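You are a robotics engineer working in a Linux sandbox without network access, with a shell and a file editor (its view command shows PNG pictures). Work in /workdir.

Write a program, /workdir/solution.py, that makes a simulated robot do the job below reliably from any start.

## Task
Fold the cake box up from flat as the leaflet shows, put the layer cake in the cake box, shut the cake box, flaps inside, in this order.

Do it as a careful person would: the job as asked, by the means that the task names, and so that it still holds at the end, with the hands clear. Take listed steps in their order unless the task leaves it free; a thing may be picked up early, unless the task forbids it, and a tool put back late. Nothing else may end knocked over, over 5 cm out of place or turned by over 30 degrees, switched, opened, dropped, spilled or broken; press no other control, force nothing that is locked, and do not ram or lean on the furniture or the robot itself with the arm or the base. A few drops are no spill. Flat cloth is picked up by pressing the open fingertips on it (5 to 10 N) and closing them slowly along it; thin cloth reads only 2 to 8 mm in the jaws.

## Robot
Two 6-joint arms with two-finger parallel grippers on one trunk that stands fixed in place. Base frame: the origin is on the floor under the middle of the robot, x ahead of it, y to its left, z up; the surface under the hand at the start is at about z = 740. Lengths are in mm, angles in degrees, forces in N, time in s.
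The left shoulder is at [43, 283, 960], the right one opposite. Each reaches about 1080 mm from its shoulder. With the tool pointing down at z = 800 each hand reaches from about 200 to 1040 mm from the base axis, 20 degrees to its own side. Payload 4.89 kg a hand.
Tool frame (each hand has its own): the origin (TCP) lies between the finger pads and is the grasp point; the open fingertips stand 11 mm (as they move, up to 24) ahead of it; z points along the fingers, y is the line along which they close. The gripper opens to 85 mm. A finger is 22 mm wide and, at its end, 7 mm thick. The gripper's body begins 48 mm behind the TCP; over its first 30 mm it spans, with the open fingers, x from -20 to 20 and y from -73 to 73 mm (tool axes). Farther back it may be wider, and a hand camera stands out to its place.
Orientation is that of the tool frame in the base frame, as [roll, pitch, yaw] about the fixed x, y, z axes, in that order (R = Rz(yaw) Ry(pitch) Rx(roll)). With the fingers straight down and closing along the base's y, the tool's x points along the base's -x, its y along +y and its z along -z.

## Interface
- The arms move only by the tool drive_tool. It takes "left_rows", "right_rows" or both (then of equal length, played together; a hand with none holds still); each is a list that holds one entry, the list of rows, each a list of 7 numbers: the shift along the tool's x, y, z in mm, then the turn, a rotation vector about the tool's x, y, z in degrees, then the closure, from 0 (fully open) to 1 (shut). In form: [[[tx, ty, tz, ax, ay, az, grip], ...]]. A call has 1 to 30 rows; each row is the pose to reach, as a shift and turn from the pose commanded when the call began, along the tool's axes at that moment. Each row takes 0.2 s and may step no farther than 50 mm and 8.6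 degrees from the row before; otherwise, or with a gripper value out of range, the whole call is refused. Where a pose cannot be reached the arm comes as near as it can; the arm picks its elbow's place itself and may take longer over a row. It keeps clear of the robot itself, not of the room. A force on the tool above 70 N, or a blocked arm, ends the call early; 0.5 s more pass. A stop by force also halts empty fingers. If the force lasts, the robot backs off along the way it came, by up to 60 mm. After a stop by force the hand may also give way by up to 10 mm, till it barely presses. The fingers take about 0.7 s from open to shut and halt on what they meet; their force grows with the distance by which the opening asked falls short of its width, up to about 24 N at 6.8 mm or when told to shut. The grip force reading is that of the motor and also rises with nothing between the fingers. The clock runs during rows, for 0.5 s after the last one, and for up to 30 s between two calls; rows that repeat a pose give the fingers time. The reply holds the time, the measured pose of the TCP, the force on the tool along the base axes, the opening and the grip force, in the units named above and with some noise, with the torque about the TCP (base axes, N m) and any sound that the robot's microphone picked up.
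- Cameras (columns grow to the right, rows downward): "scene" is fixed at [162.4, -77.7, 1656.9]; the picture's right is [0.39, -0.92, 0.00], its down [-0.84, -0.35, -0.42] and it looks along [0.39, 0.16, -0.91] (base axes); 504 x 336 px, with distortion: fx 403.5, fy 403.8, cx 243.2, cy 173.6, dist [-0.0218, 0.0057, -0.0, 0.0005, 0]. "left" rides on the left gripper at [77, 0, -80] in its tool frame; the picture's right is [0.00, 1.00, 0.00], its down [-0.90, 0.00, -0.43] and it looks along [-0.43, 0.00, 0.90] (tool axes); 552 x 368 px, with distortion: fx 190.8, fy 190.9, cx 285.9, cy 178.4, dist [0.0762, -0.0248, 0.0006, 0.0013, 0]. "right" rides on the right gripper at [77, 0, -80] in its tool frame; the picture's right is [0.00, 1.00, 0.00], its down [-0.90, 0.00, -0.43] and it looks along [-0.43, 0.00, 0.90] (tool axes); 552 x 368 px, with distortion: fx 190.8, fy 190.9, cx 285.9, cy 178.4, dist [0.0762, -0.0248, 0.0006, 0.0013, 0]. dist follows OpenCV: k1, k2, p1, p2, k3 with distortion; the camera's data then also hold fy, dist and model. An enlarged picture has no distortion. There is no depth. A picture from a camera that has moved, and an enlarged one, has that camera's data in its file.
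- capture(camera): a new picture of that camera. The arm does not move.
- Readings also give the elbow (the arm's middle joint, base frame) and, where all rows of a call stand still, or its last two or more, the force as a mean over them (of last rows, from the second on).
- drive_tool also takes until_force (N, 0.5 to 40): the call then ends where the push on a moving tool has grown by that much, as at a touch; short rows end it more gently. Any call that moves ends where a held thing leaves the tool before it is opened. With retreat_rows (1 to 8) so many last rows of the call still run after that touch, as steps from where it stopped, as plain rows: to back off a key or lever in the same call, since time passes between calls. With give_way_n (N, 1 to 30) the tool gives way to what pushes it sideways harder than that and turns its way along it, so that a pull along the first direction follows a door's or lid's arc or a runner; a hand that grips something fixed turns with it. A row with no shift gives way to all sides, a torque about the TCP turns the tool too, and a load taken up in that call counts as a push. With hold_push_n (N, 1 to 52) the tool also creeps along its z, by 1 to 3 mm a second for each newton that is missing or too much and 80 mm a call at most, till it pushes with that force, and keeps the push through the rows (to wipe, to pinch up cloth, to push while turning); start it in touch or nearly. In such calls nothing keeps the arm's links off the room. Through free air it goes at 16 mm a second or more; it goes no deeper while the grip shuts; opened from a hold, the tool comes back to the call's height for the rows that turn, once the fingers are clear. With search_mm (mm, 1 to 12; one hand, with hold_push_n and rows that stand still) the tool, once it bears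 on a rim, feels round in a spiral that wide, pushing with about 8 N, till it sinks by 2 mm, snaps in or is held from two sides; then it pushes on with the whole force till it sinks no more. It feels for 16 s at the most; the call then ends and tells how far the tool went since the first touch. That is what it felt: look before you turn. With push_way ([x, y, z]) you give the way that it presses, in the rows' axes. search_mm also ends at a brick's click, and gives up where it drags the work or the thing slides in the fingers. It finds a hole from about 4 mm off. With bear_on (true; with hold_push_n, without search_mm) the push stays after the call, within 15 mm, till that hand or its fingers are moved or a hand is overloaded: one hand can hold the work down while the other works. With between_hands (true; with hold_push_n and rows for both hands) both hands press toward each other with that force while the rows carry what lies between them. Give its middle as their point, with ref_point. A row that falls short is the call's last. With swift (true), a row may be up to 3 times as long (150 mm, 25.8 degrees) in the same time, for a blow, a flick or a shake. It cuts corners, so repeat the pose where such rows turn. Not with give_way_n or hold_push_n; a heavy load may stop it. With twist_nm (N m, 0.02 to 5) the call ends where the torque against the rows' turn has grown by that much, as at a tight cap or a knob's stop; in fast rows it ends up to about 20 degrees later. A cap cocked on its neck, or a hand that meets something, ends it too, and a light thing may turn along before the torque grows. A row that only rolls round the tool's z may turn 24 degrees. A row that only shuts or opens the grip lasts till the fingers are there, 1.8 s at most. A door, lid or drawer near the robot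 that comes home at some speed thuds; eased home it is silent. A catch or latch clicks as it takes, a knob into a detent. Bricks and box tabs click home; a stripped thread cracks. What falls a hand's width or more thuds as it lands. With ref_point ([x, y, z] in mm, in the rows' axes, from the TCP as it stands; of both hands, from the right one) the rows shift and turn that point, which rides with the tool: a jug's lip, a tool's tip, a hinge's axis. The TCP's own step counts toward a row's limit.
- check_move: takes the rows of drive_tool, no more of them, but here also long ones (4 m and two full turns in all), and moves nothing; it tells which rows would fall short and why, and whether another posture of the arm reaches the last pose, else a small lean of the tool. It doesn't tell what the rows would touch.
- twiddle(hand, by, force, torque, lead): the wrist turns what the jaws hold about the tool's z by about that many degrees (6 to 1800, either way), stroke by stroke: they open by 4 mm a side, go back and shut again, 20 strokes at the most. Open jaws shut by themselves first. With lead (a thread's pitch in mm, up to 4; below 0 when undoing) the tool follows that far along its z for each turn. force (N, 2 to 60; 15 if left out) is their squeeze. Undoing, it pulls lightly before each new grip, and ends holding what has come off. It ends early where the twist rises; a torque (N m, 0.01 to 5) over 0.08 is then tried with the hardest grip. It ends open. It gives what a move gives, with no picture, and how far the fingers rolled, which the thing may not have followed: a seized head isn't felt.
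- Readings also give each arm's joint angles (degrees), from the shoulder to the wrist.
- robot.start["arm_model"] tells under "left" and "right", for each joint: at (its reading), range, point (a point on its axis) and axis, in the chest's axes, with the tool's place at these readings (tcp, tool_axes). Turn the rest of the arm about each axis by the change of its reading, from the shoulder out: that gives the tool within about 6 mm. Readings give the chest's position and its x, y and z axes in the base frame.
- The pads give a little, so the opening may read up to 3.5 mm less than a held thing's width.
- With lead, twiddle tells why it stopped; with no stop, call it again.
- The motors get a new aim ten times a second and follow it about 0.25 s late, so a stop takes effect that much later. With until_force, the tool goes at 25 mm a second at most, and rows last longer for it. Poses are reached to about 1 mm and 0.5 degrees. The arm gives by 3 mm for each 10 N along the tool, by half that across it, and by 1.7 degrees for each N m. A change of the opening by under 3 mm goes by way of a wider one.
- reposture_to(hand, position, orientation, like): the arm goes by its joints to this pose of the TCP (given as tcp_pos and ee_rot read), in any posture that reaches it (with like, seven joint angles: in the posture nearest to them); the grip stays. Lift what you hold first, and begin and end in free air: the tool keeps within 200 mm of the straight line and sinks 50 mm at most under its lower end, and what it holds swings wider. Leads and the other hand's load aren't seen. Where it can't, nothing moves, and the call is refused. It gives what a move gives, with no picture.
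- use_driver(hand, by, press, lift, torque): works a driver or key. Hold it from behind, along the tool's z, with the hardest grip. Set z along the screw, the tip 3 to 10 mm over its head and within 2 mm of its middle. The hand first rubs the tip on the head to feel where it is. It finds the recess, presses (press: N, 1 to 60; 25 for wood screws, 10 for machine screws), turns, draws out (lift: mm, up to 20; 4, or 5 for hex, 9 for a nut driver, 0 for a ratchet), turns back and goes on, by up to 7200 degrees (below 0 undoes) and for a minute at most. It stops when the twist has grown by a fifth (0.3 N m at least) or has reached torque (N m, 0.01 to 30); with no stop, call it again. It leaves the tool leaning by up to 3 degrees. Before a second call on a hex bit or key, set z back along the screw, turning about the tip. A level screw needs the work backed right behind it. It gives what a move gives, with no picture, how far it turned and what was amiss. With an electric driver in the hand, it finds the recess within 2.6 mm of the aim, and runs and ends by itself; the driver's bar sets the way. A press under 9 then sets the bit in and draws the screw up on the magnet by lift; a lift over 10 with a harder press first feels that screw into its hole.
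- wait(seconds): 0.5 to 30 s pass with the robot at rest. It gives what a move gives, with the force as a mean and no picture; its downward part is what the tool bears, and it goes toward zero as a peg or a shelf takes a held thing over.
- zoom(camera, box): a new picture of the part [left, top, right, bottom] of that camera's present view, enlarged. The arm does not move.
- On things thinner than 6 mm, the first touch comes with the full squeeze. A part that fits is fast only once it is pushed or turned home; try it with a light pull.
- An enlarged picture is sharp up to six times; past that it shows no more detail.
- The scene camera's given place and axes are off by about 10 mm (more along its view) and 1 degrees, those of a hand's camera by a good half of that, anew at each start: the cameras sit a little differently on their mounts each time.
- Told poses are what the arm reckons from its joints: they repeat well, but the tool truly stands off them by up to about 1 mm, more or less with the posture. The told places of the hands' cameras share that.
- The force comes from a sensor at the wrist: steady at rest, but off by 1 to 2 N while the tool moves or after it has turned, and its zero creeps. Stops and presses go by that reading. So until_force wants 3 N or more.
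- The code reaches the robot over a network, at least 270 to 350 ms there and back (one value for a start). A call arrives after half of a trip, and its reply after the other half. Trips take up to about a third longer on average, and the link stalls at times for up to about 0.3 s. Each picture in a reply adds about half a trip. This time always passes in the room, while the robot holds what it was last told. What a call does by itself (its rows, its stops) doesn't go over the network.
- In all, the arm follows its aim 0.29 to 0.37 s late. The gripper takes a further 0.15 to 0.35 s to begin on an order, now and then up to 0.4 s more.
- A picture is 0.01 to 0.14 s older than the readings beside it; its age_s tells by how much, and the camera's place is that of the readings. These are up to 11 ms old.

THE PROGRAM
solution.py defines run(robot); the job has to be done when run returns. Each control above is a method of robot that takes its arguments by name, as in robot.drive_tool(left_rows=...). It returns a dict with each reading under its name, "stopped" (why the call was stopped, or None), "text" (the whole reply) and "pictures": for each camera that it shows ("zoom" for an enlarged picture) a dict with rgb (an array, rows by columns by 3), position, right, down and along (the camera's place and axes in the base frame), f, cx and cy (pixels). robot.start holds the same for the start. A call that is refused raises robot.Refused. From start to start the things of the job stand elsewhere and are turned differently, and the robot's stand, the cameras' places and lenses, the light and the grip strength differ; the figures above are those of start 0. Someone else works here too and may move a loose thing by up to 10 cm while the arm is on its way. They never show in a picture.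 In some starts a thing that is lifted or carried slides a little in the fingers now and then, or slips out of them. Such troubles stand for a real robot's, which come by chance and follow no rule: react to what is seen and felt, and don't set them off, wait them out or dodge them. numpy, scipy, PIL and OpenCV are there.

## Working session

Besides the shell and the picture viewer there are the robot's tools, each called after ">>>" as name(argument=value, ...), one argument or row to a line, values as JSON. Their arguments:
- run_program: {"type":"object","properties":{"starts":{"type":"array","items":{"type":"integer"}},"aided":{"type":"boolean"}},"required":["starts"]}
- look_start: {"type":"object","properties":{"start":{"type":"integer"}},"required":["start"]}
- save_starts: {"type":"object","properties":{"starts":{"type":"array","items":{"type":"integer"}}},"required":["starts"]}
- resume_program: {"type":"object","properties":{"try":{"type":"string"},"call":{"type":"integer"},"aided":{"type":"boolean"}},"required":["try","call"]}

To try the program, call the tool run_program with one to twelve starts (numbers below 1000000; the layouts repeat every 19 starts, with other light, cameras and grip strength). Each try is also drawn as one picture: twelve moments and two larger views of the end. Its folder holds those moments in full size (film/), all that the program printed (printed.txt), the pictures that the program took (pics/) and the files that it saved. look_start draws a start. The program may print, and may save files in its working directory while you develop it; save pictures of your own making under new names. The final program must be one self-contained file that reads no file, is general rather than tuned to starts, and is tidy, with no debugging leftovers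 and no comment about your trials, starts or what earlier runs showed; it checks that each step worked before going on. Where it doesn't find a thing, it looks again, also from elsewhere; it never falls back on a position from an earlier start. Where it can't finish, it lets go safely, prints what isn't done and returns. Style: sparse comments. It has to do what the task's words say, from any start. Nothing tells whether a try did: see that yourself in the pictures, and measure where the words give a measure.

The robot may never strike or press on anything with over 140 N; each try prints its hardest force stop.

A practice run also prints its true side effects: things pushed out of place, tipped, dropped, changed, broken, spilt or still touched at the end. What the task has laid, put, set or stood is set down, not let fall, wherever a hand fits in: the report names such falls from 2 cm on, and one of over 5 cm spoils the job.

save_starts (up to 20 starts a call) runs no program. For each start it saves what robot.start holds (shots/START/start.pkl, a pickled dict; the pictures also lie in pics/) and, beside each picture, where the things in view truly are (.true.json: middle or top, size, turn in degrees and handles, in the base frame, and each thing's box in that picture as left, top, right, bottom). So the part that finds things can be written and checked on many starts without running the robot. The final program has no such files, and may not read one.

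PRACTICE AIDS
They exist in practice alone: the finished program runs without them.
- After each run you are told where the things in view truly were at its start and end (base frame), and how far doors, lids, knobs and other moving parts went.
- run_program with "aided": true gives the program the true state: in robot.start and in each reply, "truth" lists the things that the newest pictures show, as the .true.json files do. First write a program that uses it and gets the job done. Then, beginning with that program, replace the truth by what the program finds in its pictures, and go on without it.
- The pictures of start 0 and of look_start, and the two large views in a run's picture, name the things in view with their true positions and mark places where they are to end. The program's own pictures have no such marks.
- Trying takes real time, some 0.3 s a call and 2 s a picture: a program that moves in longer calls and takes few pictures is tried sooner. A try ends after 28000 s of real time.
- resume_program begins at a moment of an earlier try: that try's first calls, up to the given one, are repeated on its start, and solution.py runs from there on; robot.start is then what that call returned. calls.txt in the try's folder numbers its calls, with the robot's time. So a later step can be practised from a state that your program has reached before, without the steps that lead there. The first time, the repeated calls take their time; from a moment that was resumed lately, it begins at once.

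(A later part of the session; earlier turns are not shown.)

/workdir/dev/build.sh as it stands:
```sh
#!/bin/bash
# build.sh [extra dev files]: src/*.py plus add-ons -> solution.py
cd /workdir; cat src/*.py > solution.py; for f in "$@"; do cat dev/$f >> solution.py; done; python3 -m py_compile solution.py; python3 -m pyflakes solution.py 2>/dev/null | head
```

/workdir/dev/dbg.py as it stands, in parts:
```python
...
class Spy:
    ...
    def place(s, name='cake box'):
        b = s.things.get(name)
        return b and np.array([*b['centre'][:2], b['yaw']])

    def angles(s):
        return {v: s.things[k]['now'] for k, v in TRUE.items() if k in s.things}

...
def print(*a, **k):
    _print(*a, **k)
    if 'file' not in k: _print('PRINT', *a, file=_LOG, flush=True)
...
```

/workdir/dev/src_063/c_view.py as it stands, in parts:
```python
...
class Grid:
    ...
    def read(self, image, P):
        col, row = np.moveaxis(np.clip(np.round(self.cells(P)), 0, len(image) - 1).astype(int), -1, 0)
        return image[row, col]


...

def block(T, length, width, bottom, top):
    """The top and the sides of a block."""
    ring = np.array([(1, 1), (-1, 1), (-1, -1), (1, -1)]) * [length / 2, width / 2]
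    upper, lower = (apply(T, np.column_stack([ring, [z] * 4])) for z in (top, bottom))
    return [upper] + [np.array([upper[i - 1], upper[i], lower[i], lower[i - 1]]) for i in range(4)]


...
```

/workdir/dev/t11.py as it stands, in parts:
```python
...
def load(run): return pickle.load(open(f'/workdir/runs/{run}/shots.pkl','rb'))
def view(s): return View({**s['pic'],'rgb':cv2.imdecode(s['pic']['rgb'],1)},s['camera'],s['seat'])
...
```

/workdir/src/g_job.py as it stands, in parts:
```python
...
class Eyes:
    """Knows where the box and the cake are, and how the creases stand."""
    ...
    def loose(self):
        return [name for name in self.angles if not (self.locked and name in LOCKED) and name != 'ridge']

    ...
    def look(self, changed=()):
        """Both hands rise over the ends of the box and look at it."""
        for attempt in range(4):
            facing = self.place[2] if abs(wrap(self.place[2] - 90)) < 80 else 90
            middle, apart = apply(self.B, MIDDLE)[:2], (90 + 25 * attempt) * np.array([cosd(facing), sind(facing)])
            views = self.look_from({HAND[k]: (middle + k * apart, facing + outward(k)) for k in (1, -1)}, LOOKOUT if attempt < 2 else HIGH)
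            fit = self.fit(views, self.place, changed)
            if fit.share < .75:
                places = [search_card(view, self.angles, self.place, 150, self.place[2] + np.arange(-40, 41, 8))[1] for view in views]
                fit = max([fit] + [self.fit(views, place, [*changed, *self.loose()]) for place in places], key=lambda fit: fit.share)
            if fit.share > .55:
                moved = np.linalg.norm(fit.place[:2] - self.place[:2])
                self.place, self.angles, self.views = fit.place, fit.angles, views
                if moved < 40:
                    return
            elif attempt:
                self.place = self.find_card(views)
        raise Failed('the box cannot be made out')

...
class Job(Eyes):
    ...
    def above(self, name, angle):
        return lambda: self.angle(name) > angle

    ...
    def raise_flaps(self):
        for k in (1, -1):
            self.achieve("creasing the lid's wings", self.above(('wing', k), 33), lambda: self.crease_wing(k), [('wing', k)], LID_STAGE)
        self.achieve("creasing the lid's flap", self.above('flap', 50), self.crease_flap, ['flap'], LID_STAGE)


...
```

```bash
cd /workdir; cat src/a_math.py src/b_card.py src/d_arms.py
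```

```text
"""Fold a cake box up from its flat blank, put the layer cake in it and shut it."""
import re
from contextlib import suppress
from itertools import chain, product

import cv2
import numpy as np
from scipy.optimize import least_squares
from scipy.spatial.transform import Rotation

HANDS = ('left', 'right')
TABLE = 740.0
CARD = 1.6
CAKE = (140, 52, 30)
BOARD = (200, 130, 12)
UP = np.array([0, 0, 1.0])


class Failed(Exception):
    pass


class OutOfReach(Failed):
    pass


def first(items):
    return items[0]


def sind(a):
    return np.sin(np.radians(a))


def cosd(a):
    return np.cos(np.radians(a))


def wrap(a):
    return (a + 180) % 360 - 180


def bearing(v):
    return np.degrees(np.arctan2(v[..., 1], v[..., 0]))


def turn(axis, degrees):
    return Rotation.from_rotvec(np.asarray(axis, float) * degrees, degrees=True).as_matrix()


def pose(R, p):
    T = np.eye(4)
    T[:3, :3], T[:3, 3] = R, p
    return T


def on_table(x, y, yaw):
    T = np.zeros(np.shape(yaw) + (4, 4))
    T[..., 0, 0] = T[..., 1, 1] = cosd(yaw)
    T[..., 0, 1], T[..., 1, 0] = -sind(yaw), sind(yaw)
    T[..., 0, 3], T[..., 1, 3], T[..., 2, 3] = x, y, TABLE
    T[..., 2, 2] = T[..., 3, 3] = 1
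    return T


def planar(T):
    return np.array([T[0, 3], T[1, 3], bearing(T[:, 0])])


def apply(T, P):
    P = np.asarray(P, float)
    return P @ np.swapaxes(T[..., :3, :3], -1, -2) + (T[..., None, :3, 3] if T.ndim > 2 else T[:3, 3])


def shifted(T, d):
    return pose(T[:3, :3], T[:3, 3] + d)


def raised(T, height):
    return shifted(T, [0, 0, height])


def axes(z, x):
    z = np.asarray(z, float) / np.linalg.norm(z)
    x = np.asarray(x, float) - z * np.dot(x, z)
    x /= np.linalg.norm(x)
    return np.column_stack([x, np.cross(z, x), z])


def rotvec(A, B):
    return Rotation.from_matrix(A[:3, :3].T @ B[:3, :3]).as_rotvec(degrees=True)


def blend(A, B, t):
    return pose(A[:3, :3] @ turn(rotvec(A, B), t), A[:3, 3] + t * (B[:3, 3] - A[:3, 3]))


# ---- The card. Box frame: x along the long side, y toward the lid, z up from the table. ----

def mirrored(half):
    return half + [(-x, y) for x, y in half[::-1]]


def card_panels():
    """name: (parent, point on the crease, axis of the crease, outline as it lies flat)"""
    across = lambda parent, y, half: (parent, (0, y), (np.sign(y), 0, 0), mirrored(half))
    panels = {
        'base': (None, None, None, mirrored([(91, -49.5), (91, 49.6)])),
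        'front': across('base', -49.5, [(91.5, -49.5), (91.5, -91.7)]),
        'ridge': across('front', -91.7, [(88.5, -91.7), (88.2, -96.5)]),
        'inner': across('ridge', -96.5, [(88.2, -96.5), (85.5, -137.5), (66.3, -137.5), (66, -139.4), (33, -139.4), (32.7, -137.5)]),
        'back': across('base', 49.6, [(91.3, 49.6), (91.3, 91.6)]),
        'lid': across('back', 91.6, [(87.5, 91.6), (87.5, 183.6)]),
        'flap': across('lid', 183.6, [(82.3, 183.6), (70.5, 217.6)]),
    }
    side = [(91, -47.4), (133, -47.4), (133, 47.1), (91, 47.1)]
    ear = [(93, -47.4), (93, -103), (121.5, -103), (131.7, -83), (131.7, -47.4)]
    wing = [(87.5, 96.2), (93, 97.3), (100, 101), (107, 108), (112, 115.5), (117, 124.5), (122.3, 135.5), (122.3, 164.5), (87.5, 178.7)]
    for k in (1, -1):
        flip = lambda outline: [(k * x, y) for x, y in outline]
        panels['side', k] = ('base', (91 * k, 0), (0, -k, 0), flip(side))
        panels['ear', k] = (('side', k), (0, -47.4), (-1, 0, 0), flip(ear))
        panels['wing', k] = ('lid', (87.5 * k, 0), (0, -k, 0), flip(wing))
    return panels


def edge_points(outline, spacing):
    """Points along an outline, with the direction of the edge at each."""
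    outline = np.array(outline, float)
    points, ways = [], []
    for a, b in zip(outline, np.roll(outline, -1, 0)):
        length = np.linalg.norm(b - a)
        n = int(length / spacing)
        points += [a + (b - a) * (i + .5) / n for i in range(n)]
        ways += [(b - a) / length] * n
    return np.pad(points, ((0, 0), (0, 1))), np.pad(ways, ((0, 0), (0, 1)))


PANELS = card_panels()
CORNERS = {name: np.pad(np.array(p[3], float), ((0, 0), (0, 1))) for name, p in PANELS.items()}
EDGES = {name: edge_points(p[3], 4) for name, p in PANELS.items()}


def folded(B, angles):
    """The pose of each panel, for a box at B with its creases at these angles."""
    poses = {}
    for name, (parent, point, axis, _) in PANELS.items():
        if parent is None:
            poses[name] = shifted(B, [0, 0, .8])
        elif angles.get(name):
            R, p = turn(axis, angles[name]), np.array([*point, 0])
            poses[name] = poses[parent] @ pose(R, p - R @ p)
        else:
            poses[name] = poses[parent]
    return poses


def card_shape(B, angles):
    return [apply(T, CORNERS[name]) for name, T in folded(B, angles).items()]


def lid_point(back, lid, along, below):
    """(y, z) of a point so far along the lid from its crease and so far under it."""
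    slope = 180 - back - lid
    return (49.6 + 42 * cosd(back) - along * cosd(slope) - below * sind(slope),
            .8 + 42 * sind(back) + along * sind(slope) - below * cosd(slope))


# ---- The arms ----

SHOULDER = {'left': np.array([60, 420.0]), 'right': np.array([60, -420.0])}
SIDE = {'left': 1, 'right': -1}
HAND = {1: 'left', -1: 'right'}
OTHER = {'left': 'right', 'right': 'left'}
TIP = 23.8


def tips(width):
    """How far the fingertips stand ahead of the TCP at this opening."""
    return TIP + 57.15 * (np.sqrt(1 - (width / 114.3 - .106) ** 2) - .994)


def arm_posture(hand, T):
    """The wrist's distance from the shoulder's axis, the stretch of the arm and the roll of its last joint."""
    wrist = T[..., :3, 3] - 242 * T[..., :3, 2]
    way = wrist[..., :2] - SHOULDER[hand]
    radius = np.maximum(np.linalg.norm(way, axis=-1), 135)
    plane = bearing(way) + SIDE[hand] * np.degrees(np.arcsin(134 / radius))
    tilt = np.arctan2(T[..., 0, 2] * cosd(plane) + T[..., 1, 2] * sind(plane), -T[..., 2, 2])
    stretch = np.hypot(np.sqrt(radius ** 2 - 134 ** 2) - 100 * np.cos(tilt), wrist[..., 2] - 960 - 100 * np.sin(tilt))
    return radius, stretch, wrap(bearing(T[..., 0]) - plane - 180)


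def strain(hand, T):
    """By about how many mm a tool pose is out of easy reach; below zero it has room to spare."""
    radius, stretch, roll = arm_posture(hand, T)
    other = np.linalg.norm(T[..., :2, 3] - SHOULDER[OTHER[hand]], axis=-1)
    shelf = np.where(T[..., 2, 3] < TABLE + 90, 190 + 58 * np.abs(T[..., 0, 1]) - T[..., 0, 3], -99)
    return np.maximum.reduce([stretch - 805, 300 - radius, 280 - other, 2 * (np.abs(roll) - 162), shelf])


def within_reach(hand, T):
    """T, drawn toward the shoulder or away from it as far as the arm needs."""
    for _ in range(3):
        radius, stretch, _ = arm_posture(hand, T)
        way = (apply(T, [0, 0, -242])[:2] - SHOULDER[hand]) / radius
        T = shifted(T, [*way * (max(310 - radius, 0) - max(stretch - 808, 0)), 0])
    return T


def overhead(hand, xy, height, heading):
    """The tool pointing down over xy, or as near to that as is easily reached."""
    return within_reach(hand, pose(axes(-UP, [cosd(heading), sind(heading), 0]), [max(xy[0], 270), xy[1], TABLE + height]))


class Arms:
    """Keeps track of the commanded poses and turns lists of poses into rows."""

    def __init__(self, robot):
        self.robot, self.state = robot, robot.start
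        self.aim = {hand: self.place(hand) for hand in HANDS}
        self.trust = {hand: 2 for hand in HANDS}
        self.zero = {hand: np.array(self.state[hand + '_force']) for hand in HANDS}
        self.opening = {hand: min(self.width(hand), 85) for hand in HANDS}

    def place(self, hand):
        return pose(Rotation.from_euler('xyz', self.state[hand + '_ee_rot'], degrees=True).as_matrix(), self.state[hand + '_tcp_pos'])

    def width(self, hand):
        return self.state[hand + '_grip_width']

    def force(self, hand):
        return np.array(self.state[hand + '_force']) - self.zero[hand]

    def settle(self, *hands):
        """The hands stand in free air: zero their force and check the commanded pose against the measured one."""
        for hand in hands:
            self.zero[hand] = np.array(self.state[hand + '_force'])
            if np.linalg.norm(self.place(hand)[:3, 3] - self.aim[hand][:3, 3]) > 2:
                self.trust[hand] = 0
            self.aim[hand] = blend(self.aim[hand], self.place(hand), 1 / (1 + self.trust[hand]))
            self.trust[hand] = min(self.trust[hand] + 1, 6)

    def resync(self, hand):
        T = self.place(hand)
        give = T[:3, :3] @ (T[:3, :3].T @ self.force(hand) * [.15, .15, .3])
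        self.aim[hand], self.trust[hand] = shifted(T, -give), 0

    def rows(self, paths):
        rows = {}
        for hand, path in paths.items():
            rows[hand + '_rows'], last = [[]], np.zeros(3)
            for T, width in path:
                v = rotvec(self.aim[hand], T)
                last = min(v, v - 360 * v / (np.linalg.norm(v) + 1e-9), key=lambda v: np.linalg.norm(v - last)) if v.any() else v
                shift = (np.linalg.inv(self.aim[hand]) @ T)[:3, 3]
                rows[hand + '_rows'][0].append([float(x) for x in (*shift, *last, np.clip(1 - width / 85, 0, 1))])
        return rows

    def paths(self, ways, step, twist, smooth=False):
        """ways: for each hand a list of poses or (pose, opening). The lists run in step."""
        stops = {}
        for hand, way in ways.items():
            stops[hand] = [(self.aim[hand], self.opening[hand])]
            for item in way + way[-1:] * (max(map(len, ways.values())) - len(way)):
                stops[hand].append(item if isinstance(item, tuple) else (item, stops[hand][-1][1]))
        paths = {hand: [] for hand in ways}
        for legs in zip(*[zip(way, way[1:]) for way in stops.values()]):
            sizes = [max(np.linalg.norm((B - A)[:3, 3]) / step, np.linalg.norm(rotvec(A, B)) / twist) for (A, _), (B, _) in legs]
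            n = max(1, int(np.ceil(max(sizes) - 1e-6)))
            for hand, ((A, a), (B, b)) in zip(ways, legs):
                paths[hand] += [(blend(A, B, i / n), a + (b - a) * i / n if smooth else b) for i in range(1, n + 1)]
        return paths

    def go(self, ways, step=40, twist=8, smooth=False, carrying=False, **options):
        """Returns False if the move ended early, at the touch asked for or because the load left the hand."""
        paths = self.paths(ways, step, twist, smooth)
        while any(paths.values()):
            self.state = self.robot.drive_tool(**self.rows({hand: path[:30] for hand, path in paths.items()}), **options)
            why, short = self.state['stopped'] or '', 'out of reach' in self.state['text']
            row = re.search(r'row (\d+)', why)
            done = int(row.group(1)) if row else 30
            for hand, path in paths.items():
                self.aim[hand], self.opening[hand] = path[:done][-1]
                if why or short or 'hold_push_n' in options:
                    self.resync(hand)
            if 'held thing' in why and not carrying:
                paths = self.paths({hand: path[done - 1:] for hand, path in paths.items()}, step, twist)
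            elif why and ('held thing' in why or 'until_force' in options):
                return False
            elif why or short:
                raise Failed(why) if why else OutOfReach('a pose was out of reach')
            else:
                paths = {hand: path[30:] for hand, path in paths.items()}
        return True

    def route(self, hand, T, width, height):
        """Up to that height, across and down to T, turning the way that keeps the last joint in its range."""
        now, level = self.aim[hand], max(TABLE + height, self.aim[hand][2, 3], T[2, 3])
        A, B = (within_reach(hand, raised(P, level - P[2, 3])) for P in (now, T))
        plain = wrap(bearing(B[:, 0]) - bearing(A[:, 0]))
        roll = arm_posture(hand, B)[2] - arm_posture(hand, A)[2]
        half = turn(UP, (plain + 360 * np.round((roll - plain) / 360)) / 2)
        middle = blend(pose(half @ A[:3, :3], A[:3, 3]), pose(half.T @ B[:3, :3], B[:3, 3]), .5)
        return [raised(now, np.clip(TABLE + 110 - now[2, 3], 0, 70)), A, (within_reach(hand, middle), width), B, T]

    def can(self, ways):
        paths = self.paths(ways, 150, 60)
        if max(map(len, paths.values())) > 30:
            paths = self.paths(ways, 900, 170)
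        return 'fall short' not in self.robot.check_move(**self.rows(paths))['text']

    def clear_ways(self, routes):
        """The routes run together if they can, else one after the other; None if neither works."""
        for late in (None, *routes):
            ways = {hand: [self.aim[hand]] * len(routes[OTHER[hand]]) + way if hand == late else way for hand, way in routes.items()}
            if self.can(ways):
                return ways

    def travel(self, routes):
        ways = self.clear_ways(routes)
        if not ways:
            raise OutOfReach('the hands cannot get there')
        self.go(ways)

    def bear(self, hand, force):
        """Presses straight down, and goes on pressing while the other hand works."""
        down = [float(v) for v in -self.aim[hand][2, :3]]
        self.go({hand: [self.aim[hand]] * 5}, hold_push_n=float(np.clip(force + self.zero[hand][2], 1, 52)), bear_on=True, push_way=down)
        if self.force(hand)[2] < force / 2:
            raise Failed('the holding finger found nothing to press on')
```

```bash
cd /workdir; cat src/e_poses.py src/f_room.py; cat dev/dbg.py dev/shove.py
```

```text
# ---- Tool poses in the box frame. k = 1 or -1 names an end of the box. ----

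def tool(point, heading, offset, lean=(0, 0)):
    """The tool's own point offset lies at point, its x runs along heading, and the wrist leans along x and y."""
    R = axes([*-np.tan(np.radians(lean)), -1], [cosd(heading), sind(heading), 0])
    return pose(R, np.asarray(point, float) - R @ offset)


def outward(k):
    return 90 - 90 * k


def holder(k, x, y, width, swing=0):
    """Two open fingertips on the card, the wrist leaning out of the other hand's way."""
    heading = outward(k) + swing
    lean = 20 * np.array([cosd(heading), sind(heading)])
    return lambda z: (tool((k * x, y, z), heading, (11, 0, tips(width)), lean), width)


def ridge_holder(z):
    """The shut fingers on the front wall, leaning away from the lid and the other arm."""
    return tool((55, -50, 44 + z), 90, (5, 0, TIP), (12, -22)), 0


def lid_stop(z):
    """One fingertip before the front wall, and one as a ceiling for the lid to slide under."""
    return tool((8, 6, 43.3 + z), 0, (11, -30, tips(60)), (20, -10)), 60


# A shut finger whose narrow face stands d outside of a crease, at height z.
def end_finger(k, crease, y):
    return lambda d, z: tool((k * (crease + d), y, z), outward(k), (-11, 0, TIP))


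def front_finger(crease):
    return lambda d, z: tool((15, crease - d, z), 90, (11, 0, TIP))


def rear_finger(crease, x, lean=0):
    return lambda d, z: tool((x, crease + d, z), 90, (-11, 0, TIP), (lean, 0))


def ear_finger(k, a):
    """The shut fingertip rolls on the ear's outer face, corner after corner, so that it does not drag the side along."""
    corner, radius = ((-11, 7), 46) if a < 34 else ((-7, 13), 39) if a < 90 else ((7, 13), 25)
    x, y = [94, -47.4] - radius * np.array([sind(a), cosd(a)]) - corner + .8 * np.array([cosd(a), -sind(a)])
    return tool((k * x, y, np.interp(a, [0, 90], [7, 14])), outward(k), (0, 0, TIP))


def straddle(front, inner, lean, slack=0):
    """One finger behind the front wall and one on the inner wall, for these angles of the two."""
    way = lambda a: np.array([-cosd(a), sind(a)])
    foot, across = np.array([-49.5, .8]), way(180 - lean)
    top = foot + 42.2 * way(front)
    ridge = top + 4.8 * way(front + np.interp(inner, [85, 160, 180], [8, 25, 55]))
    touch = ridge + 25 * way(front + inner) + (.8 + 7 * max(0, sind(180 - front - inner - lean))) * way(front + inner - 90)
    normal = way(front + 90)
    width = slack + max(((touch - foot) @ normal + .8) / (across @ normal), (touch - ridge) @ across + .8, (touch - top) @ across + .8)
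    return tool((20, *touch), 0, (0, -width / 2, tips(width)), (0, -lean)), width


def ridge_finger(z):
    return tool((-52, -48 + max(0, 46 - z) / 4, z), 180, (11, 0, TIP), (-20, 0)), 0


def lid_guide(k, back, lid, along, x, slant=1, below=-.8):
    """An open hand at one end of the lid: the inner finger on the lid, the outer one beside the wing."""
    point = (k * x, *lid_point(back, lid, along, below))
    return tool(point, 90 - 28 * slant * k, (-11, -25 * k, tips(50)), (15 * slant * k, 0)), 50


def cake_grip(x, y, z, heading=180):
    return tool((x, y, z), heading, (0, 0, tips(CAKE[1])))


def wall_grip(k, flip, z=12):
    return tool((k * 92.5, 0, z), 90 * flip, (0, 0, TIP))


# ---- Planning where the box is worked on ----

MIDDLE = np.array([0, 39, 0])
HAND_BALLS = np.array([(0, 0, 15, 13), (0, 25, -35, 25), (0, -25, -35, 25), (-15, 0, -103, 40), (77, 0, -92, 30), (0, 0, -170, 50), (0, 0, -242, 65)], float)
LOCKED = {('side', 1): 89.4, ('side', -1): 89.4, ('ear', 1): 90, ('ear', -1): 90, 'front': 89.3, 'ridge': 92.5, 'inner': 86.7}


def outline(angles):
    """Points round the card as it stands."""
    poses = folded(np.eye(4), angles)
    points = np.vstack([apply(poses[name], np.vstack([CORNERS[name], EDGES[name][0][::8]])) for name in PANELS])
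    return points[np.hypot(*(points - MIDDLE).T[:2]) > 85]


# What each stage needs: the shape of the card, the yaws at which the arms pass each other,
# points that must lie over the table, points where an edge is caught, and key poses of the hands.
WALL_STAGE = (
    {}, (55, 132), [(k * x, y, 0) for k in (1, -1) for x, y in ((90, -90), (80, 35), (58, 64))],
    [(-136, 0, 0), (136, 0, 0), (15, -142, 0)],
    [(HAND[k], T) for k in (1, -1) for T in (end_finger(k, 91, 0)(50, 0), ear_finger(k, -55), ear_finger(k, 0), ear_finger(k, 145), holder(k, 50, 55, 50)(0)[0])]
    + [('left', front_finger(-96.5)(48, 0)), ('left', straddle(59, 106, 31, 9)[0]), ('right', ridge_finger(44)[0])])
LID_STAGE = (
    LOCKED, (79, 132), [(k * x, y, 0) for k in (1, -1) for x, y in ((90, -50), (85, 45), (38, 120))],
    [(-125, 150, 0), (125, 150, 0), (-35, 220, 0), (-30, 187, 0)],
    [(HAND[k], T) for k in (1, -1) for T in (end_finger(k, 87.5, 150)(42, 0), holder(k, 35, 113, 30)(0)[0], lid_guide(k, 52, 96, 48, 44)[0])]
    + [('right', rear_finger(183.6, -30)(42, 0)), ('left', ridge_holder(0)[0]), ('right', tool((0, 0, 6), 180, (0, 0, TIP)))])


def signed_distance(mask, cell):
    """How far each cell lies outside of the mask."""
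    distance = lambda m: np.minimum(cv2.distanceTransform(np.uint8(m), cv2.DIST_L2, 5), 999)
    return (np.maximum(distance(mask == 0) - .5, 0) - np.maximum(distance(mask != 0) - .5, 0)) * cell


class Room:
    """Maps of the table's edge, of what stands tall on the table, and of the low things: the board and the robot's shelf."""

    def __init__(self, views, place, board):
        grid = self.grid = Grid((650, 50), 700, 4)
        card = grid.fill(card_shape(on_table(*place), {}))
        votes, denied = 0, cv2.dilate(card, np.ones((5, 5))) > 0
        for view in views:
            steep = np.linalg.norm(grid.xy - view.eye()[:2], axis=2) < 2.2 * (view.eye()[2] - TABLE)
            known = (grid.show(view, view.hidden) == 0) & steep
            wood = known & (grid.show(view, view.warm) > .6 * view.wood_warm)
            _, label = cv2.connectedComponents(cv2.morphologyEx(np.uint8(wood), cv2.MORPH_OPEN, np.ones((2, 2))))
            table = label == np.argmax(np.bincount(label[label > 0], minlength=2))
            votes, denied = votes + np.where(table, 1, -.7 * known), denied | (known & ~table)
        free = cv2.morphologyEx(np.uint8(votes > 0), cv2.MORPH_OPEN, np.ones((3, 3))) | card
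        hull = np.zeros_like(free)
        broad = cv2.morphologyEx(np.uint8(votes > 0), cv2.MORPH_OPEN, cv2.getStructuringElement(cv2.MORPH_ELLIPSE, (21, 21)))
        cv2.fillConvexPoly(hull, cv2.convexHull(cv2.findNonZero(cv2.morphologyEx(broad * ~denied, cv2.MORPH_OPEN, np.ones((3, 3))))), 1)
        tall = cv2.morphologyEx(hull & ~free & 1, cv2.MORPH_OPEN, cv2.getStructuringElement(cv2.MORPH_ELLIPSE, (7, 7)))
        low = grid.fill(block(on_table(*board), *BOARD[:2], 0, 0)[:1]) | (grid.xy[..., 0] < 165)
        self.over_table = -signed_distance(hull, grid.cell)
        self.from_tall, self.from_low = signed_distance(tall, grid.cell), signed_distance(low, grid.cell)
        self.from_all = np.minimum(self.from_tall, self.from_low)

    def card_room(self, B, points):
        return self.grid.read(self.from_all, apply(B, points)).min(-1)

    def support(self, B, points):
        return self.grid.read(self.over_table, apply(B, points)).min(-1)

    def hand_room(self, T, low=True):
        """The gap between the hand and the things about. The tall one, the leaflet, leans away from its foot."""
        P, radius = apply(T, HAND_BALLS[:, :3]), HAND_BALLS[:, 3]
        height = P[..., 2] - TABLE
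        gap = np.where(height - radius < 270, self.grid.read(self.from_tall, P) + .3 * height - radius, 99)
        if low:
            gap = np.minimum(gap, np.where(height - radius < 20, self.grid.read(self.from_low, P) - radius, 99))
        return gap.min(-1)

    def near_edge(self, B, points):
        """The card's edge is harder to catch where the table's edge runs close by it."""
        return np.maximum(20 - np.abs(self.grid.read(self.over_table, apply(B, points))).min(-1), 0)

    def lack(self, B, stage):
        """By how many mm a place falls short of a stage's needs, and how awkward it is otherwise."""
        angles, yaws, must, catches, poses = stage
        reach = np.max([strain(hand, B @ T) for hand, T in poses], 0)
        gap = np.minimum(self.card_room(B, outline(angles)), np.min([self.hand_room(B @ T) for _, T in poses], 0))
        awkward = .15 * np.maximum(reach + 80, 0) + np.maximum(18 - gap, 0) + self.near_edge(B, catches) / 3 + 3 * (self.support(B, catches) < 0)
        askew = 2 * (np.abs(wrap(bearing(B[..., 0]) - np.mean(yaws))) - np.ptp(yaws) / 2)
        return np.maximum.reduce([reach, askew, 5 - gap, 3 - self.support(B, must)]), awkward

    def work_place(self, place, stages):
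        """The best place for these stages, with the lid about toward the robot, and what it lacks."""
        seeds = np.array([[place[0], place[1], 92]])
        for span, counts in (((260, 220, 36), (23, 19, 10)), ((20, 20, 6), (5, 5, 4)), ((6, 6, 2), (5, 5, 3))):
            steps = np.array(list(product(*[np.linspace(-s, s, n) for s, n in zip(span, counts)])))
            x, y, yaw = tries = (seeds[:, None] + steps).reshape(-1, 3).T
            B = on_table(x, y, yaw)
            needs = np.array([self.lack(B, stage) for stage in stages])
            passage = self.grid.read(self.from_all, np.linspace(apply(on_table(*place), MIDDLE), apply(B, [MIDDLE])[:, 0], 12))
            lack = np.maximum(needs[:, 0].max(0), np.minimum(passage[0] - 10, 95) - passage.min(0))
            cost = 6 * np.maximum(lack + 2, 0) + needs[:, 1].sum(0) + .3 * np.abs(yaw - 90) + .01 * np.hypot(x - place[0], y - place[1])
            seeds = tries.T[cost.argsort()[:60]]
        return seeds[0], lack[cost.argmin()]

    def slides(self, place, goal, angles, ends):
        """Ways to lead the box by a side wall: out to a free spot, round, and on to the goal, as far as one grip takes it. Best first."""
        begin, end = (apply(on_table(*p), MIDDLE)[:2] for p in (place, goal))
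        spots = np.vstack([begin, end + np.stack(np.meshgrid(*[np.arange(-192, 193, 16)] * 2), -1).reshape(-1, 2)])[:, None]
        change, grips, plans = wrap(goal[2] - place[2]), list(product(ends, HANDS, (1, -1))), []
        for swing in (change, change - 360 * np.sign(change))[:1 + (abs(change) > 90)]:
            t, n = np.linspace(0, 1, 7)[:, None], int(abs(swing) / 12) + 1
            middles = np.concatenate([begin + (spots - begin) * t, np.repeat(spots, n, 1), (spots + (end - spots) * t)[:, 1:]], 1)
            yaws = np.broadcast_to(place[2] + swing * np.r_[[0] * 7, np.arange(1, n + 1) / n, [1] * 6], middles.shape[:2])
            B = on_table(middles[..., 0] + MIDDLE[1] * sind(yaws), middles[..., 1] - MIDDLE[1] * cosd(yaws), yaws)
            tight = np.maximum(14 - self.card_room(B, outline(angles)), 0) + np.maximum(55 - self.support(B, [MIDDLE]), 0)
            to_go = .02 * np.linalg.norm(np.diff(middles, axis=1), axis=2) + np.abs(np.diff(yaws)) / 40
            poses = [B @ wall_grip(k, flip) for k, _, flip in grips]
            lacks = np.array([np.maximum(strain(hand, T), 3 - self.hand_room(T)) for (_, hand, _), T in zip(grips, poses)])
            cost = (tight ** 2).sum(1) / 20 + to_go.sum(1) + 10 * np.maximum(lacks.min(0).max(1), 0)
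            for grip, lack in zip(grips, lacks):
                held = np.cumprod(lack <= 0, 1) > 0
                left = (to_go * ~held[:, 1:]).sum(1) / (to_go.sum(1) + 1e-6)
                total = cost + 6 * (left > 0) + 20 * left + 999 * (left > .85) + .1 * np.where(held, lack + 50, 0).max(1).clip(0)
                i = total.argmin()
                plans.append((total[i], *grip, B[i, held[i]]))
        return sorted(plans, key=first)

    def first_folds(self, place, goal):
        """Ways to fold one side where the blank lies: (cost, end, folding hand, place along the side, swing of the holder)."""
        B, plans = on_table(*place), []
        for k in (1, -1):
            onward = self.slides(place, goal, {('side', k): 85}, [k])[0][0]
            for hand in HANDS:
                for y in (0, -22, 22):
                    for swing in (0, -30, 30, -55, 55):
                        finger, hold = end_finger(k, 91, y), holder(-k, 55, y, 56, swing)(0)[0]
                        poses = [(hand, B @ finger(50, 0)), (hand, B @ finger(-35, 12)), (OTHER[hand], B @ hold)]
                        lack = max(max(strain(h, T), 4 - self.hand_room(T)) for h, T in poses)
                        crossed = k * SIDE[hand] * -B[1, 0]
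                        cost = onward + 10 * max(lack, 0) + .1 * max(lack + 50, 0) + 10 * crossed + 300 * max(crossed - .3, 0) + abs(y) / 5 + abs(swing) / 12
                        cost += self.near_edge(B, [(k * 136, y, 0)]) / 2 + 50 * (self.support(B, [(-k * 55, y, 0)]) < 35)
                        plans.append((cost, k, hand, y, swing))
        return sorted(plans, key=first)



# ======== development add-on ========
import pickle, time, traceback, os
np.set_printoptions(precision=1, suppress=True, linewidth=170)
_LOG = open('log.txt', 'w')
def log(*a): print(*a, file=_LOG, flush=True)
TRUE = {'right side': ('side', 1), 'left side': ('side', -1), 'right front ear': ('ear', 1), 'left front ear': ('ear', -1), 'front wall': 'front', 'wall top': 'ridge', 'inner wall': 'inner',
        'back wall': 'back', 'lid': 'lid', 'right lid wing': ('wing', 1), 'left lid wing': ('wing', -1), 'lid flap': 'flap'}
nm = lambda n: n if isinstance(n, str) else n[0][0] + '+-'[n[1] < 0]
v3 = lambda v: '[' + ' '.join(f'{x:.1f}' for x in v) + ']'


class Spy:
    def __init__(s, robot):
        s._r, s.n, s.t, s.things, s.start, s.Refused, s.hard = robot, 0, 0, {}, robot.start, robot.Refused, 0
        s.note(robot.start)

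    def note(s, r):
        t = r.get('truth') or []
        if isinstance(t, dict): t = t.get('things', t)
        s.things.update({k['name'].replace('cake box ', ''): k for k in t})
        s.t = r.get('time_s', s.t)

    def __getattr__(s, name):
        def call(**kw):
            r = getattr(s._r, name)(**kw)
            s.n += 1; s.note(r)
            if r.get('stopped') and 'held thing' not in r['stopped']: log(f'      #{s.n} stop:', r['stopped'][:110] + (' || ' + r['text'].replace('\n', ' ')[:700] if 'limit' in r['stopped'] else ''))
            for l in r.get('text', '').split('\n'):
                if any(w in l for w in ('click', 'thud', 'out of reach', 'fall short', 'crack')): log(f'      #{s.n} {name}:', l[:170])
            return r
        return call

    def place(s, name='cake box'):
        b = s.things.get(name)
        return b and np.array([*b['centre'][:2], b['yaw']])

    def angles(s):
        return {v: s.things[k]['now'] for k, v in TRUE.items() if k in s.things}

    def err(s, place, name='cake box'):
        t = s.place(name)
        if t is None: return ''
        d = turn(UP, -t[2]) @ [*(place - t)[:2], 0]
        return 'err' + v3([d[0], d[1], wrap(place[2] - t[2]) if name == 'cake box' else wrap(2 * (place[2] - t[2])) / 2])


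def true_angles(spy, names=None):
    return ' '.join(f'{nm(n)}={a:.0f}' for n, a in spy.angles().items() if abs(a) >= .5 and (names is None or n in names))


def wrap_method(cls, name, after=None, before=None):
    plain = getattr(cls, name)
    def method(self, *a, **k):
        if before: before(self, *a, **k)
        try:
            r = plain(self, *a, **k)
        except Failed as e:
            if name in ('glance', 'catch', 'look'): log(f'    {name} FAILED #{self.robot.n}', e, f'share {FITS[-1].share:.2f}', self.robot.err(FITS[-1].place), 'was', self.robot.err(self.place), true_angles(self.robot))
            raise
        if after: after(self, r, *a, **k)
        return r
    setattr(cls, name, method)


FITS, SHOTS = [], []
wrap_method(Fit, '__init__', after=lambda f, *a, **k: FITS.__setitem__(slice(None), FITS[-6:] + [f]))
wrap_method(Eyes, 'see', after=lambda j, v, c: SHOTS.append(dict(n=j.robot.n, camera=c, pic={**v.pic, 'rgb': cv2.imencode('.png', v.pic['rgb'])[1]}, seat=v.seat, place=j.place, angles=dict(j.angles), things=dict(j.robot.things), doing=getattr(j, 'doing', ''))))
STATE = ('seats', 'place', 'angles', 'locked', 'cake', 'lack')
def after_look(j, r, *a, **k):
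    spy = j.robot; T = spy.angles()
    log(f'  look #{spy.n} t{spy.t:.0f} {v3(j.place)} {spy.err(j.place)} sh{max([f.share for f in FITS if f.place is j.place] + [0]):.2f}', ' '.join(f"{nm(n)}={j.angles[n]:.0f}" + (f"/{T[n]:.0f}" if n in T else '') for n in j.angles if not (j.locked and n in LOCKED and abs(T.get(n, 90) - j.angles[n]) < 6)))
    pickle.dump({k: getattr(j, k, 0) for k in STATE}, open(f'state_{spy.n}.pkl', 'wb'))
def after_survey(j, r):
    log(f'survey #{j.robot.n} t{j.robot.t:.0f} {v3(j.place)} {j.robot.err(j.place)} sh{FITS[-1].share:.2f} cake {v3(j.cake)} {j.robot.err(j.cake, "layer cake")}')
    pickle.dump(j.room.__dict__ | {'grid': None}, open('room.pkl', 'wb'))
    pickle.dump({k: getattr(j, k, 0) for k in STATE}, open(f'state_{j.robot.n}.pkl', 'wb'))
wrap_method(Eyes, 'look', after_look)
wrap_method(Eyes, 'survey', after_survey)
wrap_method(Eyes, 'glance', lambda j, r, *h, **k: log(f"    glance {''.join(x[0] for x in h)} {j.robot.err(FITS[-1].place)} d{np.linalg.norm((FITS[-1].place - j.place)[:2]):.1f} sh{FITS[-1].share:.2f} n{len(FITS[-1].error)}"))
wrap_method(Job, 'catch', lambda j, r, hand, f, reach, force, z: log(f'    catch off {r[0]:.1f} d {r[1] - reach:.1f} z {z:.1f} at {j.tip_height(hand):.1f} in {j.room.support(j.B, [f(reach, 0)[:3, 3]]):.0f} f{v3(j.push(hand))}'))
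wrap_method(Job, 'sight_cake', lambda j, r: log(f'    cake {v3(j.cake)} {j.robot.err(j.cake, "layer cake")}'))
wrap_method(Job, 'cake_is_in', lambda j, r: log(f'    cake in {r} {j.robot.err(j.cake, "layer cake")}', v3(apply(np.linalg.inv(j.B), [*j.cake[:2], TABLE]))))
wrap_method(Job, 'guide', lambda j, r, way, step: log(f"    guide {v3(way[-1])} l{v3(j.push('left'))} r{v3(j.push('right'))} {j.robot.err(j.place)}", true_angles(j.robot, ('back', 'lid', 'flap', *WINGS))))
wrap_method(Job, 'best_place', lambda j, r, st: log(f'    goal {v3(r[0])} lack {r[1]:.0f}'))
def tipat(j, hand, T): return apply(np.linalg.inv(j.B) @ T, [0, 0, TIP])
VERBOSE = []
def after_go(j, r, hand, way, **k):
    if VERBOSE: log(f"      #{j.robot.n} go {hand} aim{v3(tipat(j, hand, j.arms.aim[hand]))} at{v3(tipat(j, hand, j.arms.place(hand)))} f{v3(j.push(hand))} zero{v3(j.arms.zero[hand])} w{j.arms.width(hand):.1f} g{j.arms.state[hand + '_gripper_force']:.0f}")
    if j.doing in ('locking the front wall', 'raising the front wall'): log(f"    go {hand} w{j.arms.width('left'):.1f}/{j.arms.opening['left']:.1f} g{j.arms.state['left_gripper_force']:.0f} l{v3(j.push('left'))} r{v3(j.push('right'))} {j.robot.err(j.place)}", true_angles(j.robot, ('front', 'ridge', 'inner', *EARS, *SIDES)))
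    if j.doing in ('creasing the lid', 'raising the back wall') and hand == 'right': log(f"    go r{v3(j.push('right'))} {j.robot.err(j.place)}", true_angles(j.robot, ('back', 'lid', 'flap', *WINGS)))
    if j.doing == 'pushing the lid home': log(f"    go {hand} tip{v3(apply(np.linalg.inv(j.B) @ j.arms.place(hand), [0, 0, TIP]))} l{v3(j.push('left'))} r{v3(j.push('right'))} {j.robot.err(j.place)}", true_angles(j.robot, ('back', 'lid', 'flap', *WINGS)))
wrap_method(Job, 'go', after_go)
wrap_method(Job, 'square_sides', lambda j, r: log('    squared', j.robot.err(j.place), true_angles(j.robot)))
wrap_method(Job, 'set_cake_down', before=lambda j: log(f"    set down: width {j.arms.width('right'):.1f} grip {j.arms.state['right_gripper_force']:.1f}"), after=lambda j, r: log(f"    down at {j.arms.place('right')[2, 3] - TABLE - tips(52):.1f}", j.robot.things['layer cake'].get('foot_top_z') if j.robot.things else ''))
for _n in ('fold_side', 'slide', 'fold_ear', 'hook_inner', 'raise_front', 'lock_front', 'crease_wing', 'crease_flap', 'put_cake', 'crease_lid', 'stand_back', 'tuck_lid', 'push_home'):
    wrap_method(Job, _n, before=lambda j, *a, _n=_n, **k: log(_n, [x for x in a if isinstance(x, (int, str))], f'#{j.robot.n}'))
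_print = print
def print(*a, **k):
    _print(*a, **k)
    if 'file' not in k: _print('PRINT', *a, file=_LOG, flush=True)
_run = run
def run(robot):
    spy = Spy(robot)
    try:
        (resume if 'resume' in globals() else _run)(spy)
    except Exception:
        log(traceback.format_exc()); _print(traceback.format_exc()[-400:])
    finally:
        if spy.things:
            log('before wait', true_angles(spy)); spy.wait(seconds=20); spy.capture(camera='scene')
        log(f'end #{spy.n} t{spy.t:.0f}', true_angles(spy))
        pickle.dump(SHOTS, open('shots.pkl', 'wb'))


def restored(spy, folder, n):
    j = Job(spy); spy.n = n
    j.__dict__.update(pickle.load(open(f'/workdir/runs/{folder}/state_{n}.pkl', 'rb')))
    j.room = Room.__new__(Room); j.room.__dict__.update(pickle.load(open(f'/workdir/runs/{folder}/room.pkl', 'rb'))); j.room.grid = Grid((650, 50), 700, 4)
    return j


# ---- disturbance test: the box is really slid away (or the belief is), and the job goes on from a stale belief ----
_REAL = ['fold_ear', 'hook_inner', 'raise_front', 'lock_front', 'crease_wing', 'crease_flap', 'put_cake', 'crease_lid']
_FAKE = ['first_side', 'slide', 'sight_cake', 'tuck_lid', 'push_home']
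_PLAN = {}
def _disturb(name):
    def before(j, *a, **k):
        if not _PLAN:
            rng = _PLAN['rng'] = np.random.default_rng(int(j.robot.start['pictures']['scene']['rgb'].astype(int).sum()))
            _PLAN['todo'] = [*rng.choice(_REAL, 2, replace=False), *rng.choice(_FAKE, 2, replace=False)]
            log('DISTURB plan', _PLAN['todo'])
        if name not in _PLAN['todo'] or _PLAN.get('busy'): return
        _PLAN['todo'].remove(name); rng = _PLAN['rng']
        def draw():
            a, r = rng.uniform(0, 360), rng.uniform(30, 100)
            return np.array([r * cosd(a), r * sind(a), rng.uniform(-15, 15)])
        if name == 'sight_cake':
            d = draw(); j.cake = j.cake + d
        elif name in _FAKE:
            d = draw(); j.place = j.place + d
        else:
            old = j.place.copy()
            for _ in range(200):
                d = draw(); B = on_table(*(old + d))
                if j.room.card_room(B, outline(j.angles)) > 12 and j.room.support(B, [MIDDLE]) > 70: break
            _PLAN['busy'] = True
            try:
                j.slide(old + d); j.look()
            except Failed as e:
                log('DISTURB could not', e); j.let_go(); j.look()
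            _PLAN['busy'] = False
            d = j.place - old; j.place = old
        log('DISTURB', name, v3(d))
    return before
for _n in _REAL + _FAKE:
    wrap_method(Job, _n, before=_disturb(_n))
```

```bash
cd /workdir; for r in runs/063_* runs/066_*; do echo -n "$r: "; grep -A12 '^crease_flap' $r/log.txt | grep look | head -1 | sed 's/.*sh\([0-9.]*\)/sh\1/'; done; grep -h '  look' runs/063_*/log.txt | sed 's/.* sh\([0-9.]*\).*/\1/' | sort | uniq -c
```

```text
runs/063_start1145: sh0.97 w+=46/44 w-=48/44 flap=83/81
runs/063_start1151: sh0.98 ridge=92/86 inner=87/93 w+=47/45 w-=48/44 flap=83/81
runs/063_start1155: sh0.99 ridge=92/86 inner=87/93 w+=43/45 w-=46/43 flap=84/81
runs/063_start33: sh0.99 w+=46/44 w-=48/44 flap=84/83
runs/063_start34: sh0.98 ridge=92/86 inner=87/93 w+=46/43 w-=47/44 flap=81/80
runs/063_start35: sh0.99 w+=48/44 w-=48/43 flap=81/81
runs/063_start36: sh0.99 w+=46/44 w-=48/44 flap=82/81
runs/063_start39: sh0.96 w+=45/44 w-=49/44 flap=83/81
runs/063_start42: sh0.95 w+=46/44 w-=48/44 flap=83/81
runs/063_start44: sh1.00 w+=46/44 w-=50/44 flap=82/80
runs/063_start48: sh0.98 w+=46/44 w-=48/45 flap=84/83
runs/063_start52: sh0.99 w+=47/44 w-=47/44 flap=83/82
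runs/066_start57: sh0.98 ridge=92/86 inner=87/93 w+=46/44 w-=47/43 flap=82/80
runs/066_start58: sh0.95 w+=46/43 w-=48/44 flap=83/82
runs/066_start59: sh0.98 w+=48/45 w-=48/44 flap=82/81
runs/066_start60: sh0.93 w+=46/43 w-=47/44 flap=2/0
runs/066_start61: sh0.99 w+=46/44 w-=48/44 flap=82/82
runs/066_start63: sh0.86 ridge=92/85 inner=87/94 w+=46/44 w-=49/44 flap=55/0
runs/066_start64: sh0.92 w+=46/44 w-=48/44 flap=3/0
runs/066_start66: sh1.00 w+=46/44 w-=47/44 flap=82/80
runs/066_start68: sh0.95 w+=46/44 w-=48/44 flap=84/81
runs/066_start70: sh0.99 ridge=92/85 inner=87/94 w+=46/44 w-=48/44 flap=84/82
      1 0.77
      1 0.79
      2 0.81
      1 0.84
      1 0.85
      1 0.86
      2 0.87
      3 0.88
      2 0.89
      1 0.90
      2 0.91
      3 0.92
      8 0.93
     15 0.94
     15 0.95
     21 0.96
     26 0.97
     41 0.98
     33 0.99
      7 1.00
```

```bash
cd /workdir; cp -r src dev/src_066; python3 - <<'E'
p='src/g_job.py'; s=open(p).read()
old='''                fit = max([fit] + [self.fit(views, place, [*changed, *self.loose()]) for place in places], key=lambda fit: fit.share)
            if fit.share > .55:
                moved = np.linalg.norm(fit.place[:2] - self.place[:2])
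                self.place'''
new='''                fit = best_fit(fit, *[self.fit(views, place, [*changed, *self.loose()]) for place in places])
            moved = np.linalg.norm(fit.place[:2] - self.place[:2])
            if moved > 5:
                fit = best_fit(fit, self.fit(views, fit.place, changed))
            if fit.share > .55:
                self.place'''
assert old in s; s=s.replace(old,new)
old="self.above('flap', 50)"; assert old in s; s=s.replace(old,"self.above('flap', 65)")
open(p,'w').write(s)
p='src/c_view.py'; s=open(p).read()
old='''def block(T, length, width, bottom, top):'''
new='''def best_fit(*fits):
    return max(fits, key=lambda fit: fit.share)


def block(T, length, width, bottom, top):'''
s=s.replace(old,new); open(p,'w').write(s)
E
cat > dev/t12.py <<'E'
import sys; sys.path.insert(0,'/workdir/dev')
from t11 import *
S=load('066_start63'); ss=[s for s in S if s['n'] in (236,237)]; views=[view(s) for s in ss]
e=Eyes.__new__(Eyes); e.angles=ss[0]['angles']; e.locked=True; e.place=ss[0]['place']
e.look_from=lambda *a: views
e.look(['flap']); print(e.place, {k:round(v) for k,v in e.angles.items()})
E
python3 dev/t12.py; dev/build.sh dbg.py; timeout 500 python3 dev/fake.py 19 2>&1 | tail -5
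```

```text
[546.  126.5 100.9] {('side', -1): 89, ('ear', -1): 90, ('side', 1): 89, ('ear', 1): 90, 'ridge': 92, 'inner': 87, 'front': 89, ('wing', 1): 47, ('wing', -1): 49, 'flap': 3}
  look #247 t414 [553.5 115.8 90.0] err[111.3 48.7 130.0] sh1.00 s+=89/-0 s-=89/-0 e-=90/-0 ridge=92/-0 inner=87/-0 front=89/-0 w+=88/0 w-=88/0 flap=86/0 back=88/0 lid=92/0
PRINT The box is folded up and shut, with the cake in it.
before wait 
end #250 t437 
 9.48322057723999
```

```bash
cd /workdir; dev/build.sh; wc -l solution.py; grep -n '#' solution.py; grep -n -i 'open(\|pickle\|truth\|debug\|run 0\|trial' solution.py
```

```text
1329 solution.py
98:# ---- The card. Box frame: x along the long side, y toward the lid, z up from the table. ----
169:# ---- Seeing ----
409:# ---- The arms ----
574:# ---- Tool poses in the box frame. k = 1 or -1 names an end of the box. ----
603:# A shut finger whose narrow face stands d outside of a crease, at height z.
653:# ---- Planning where the box is worked on ----
667:# What each stage needs: the shape of the card, the yaws at which the arms pass each other,
668:# points that must lie over the table, points where an edge is caught, and key poses of the hands.
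795:# ---- The job ----
986:    # The walls
1090:    # The lid's flaps
1100:    # The cake
1162:    # The lid
1234:        self.robot.wait(seconds=25)  # lets the creases set
1254:    # The order of the work
```

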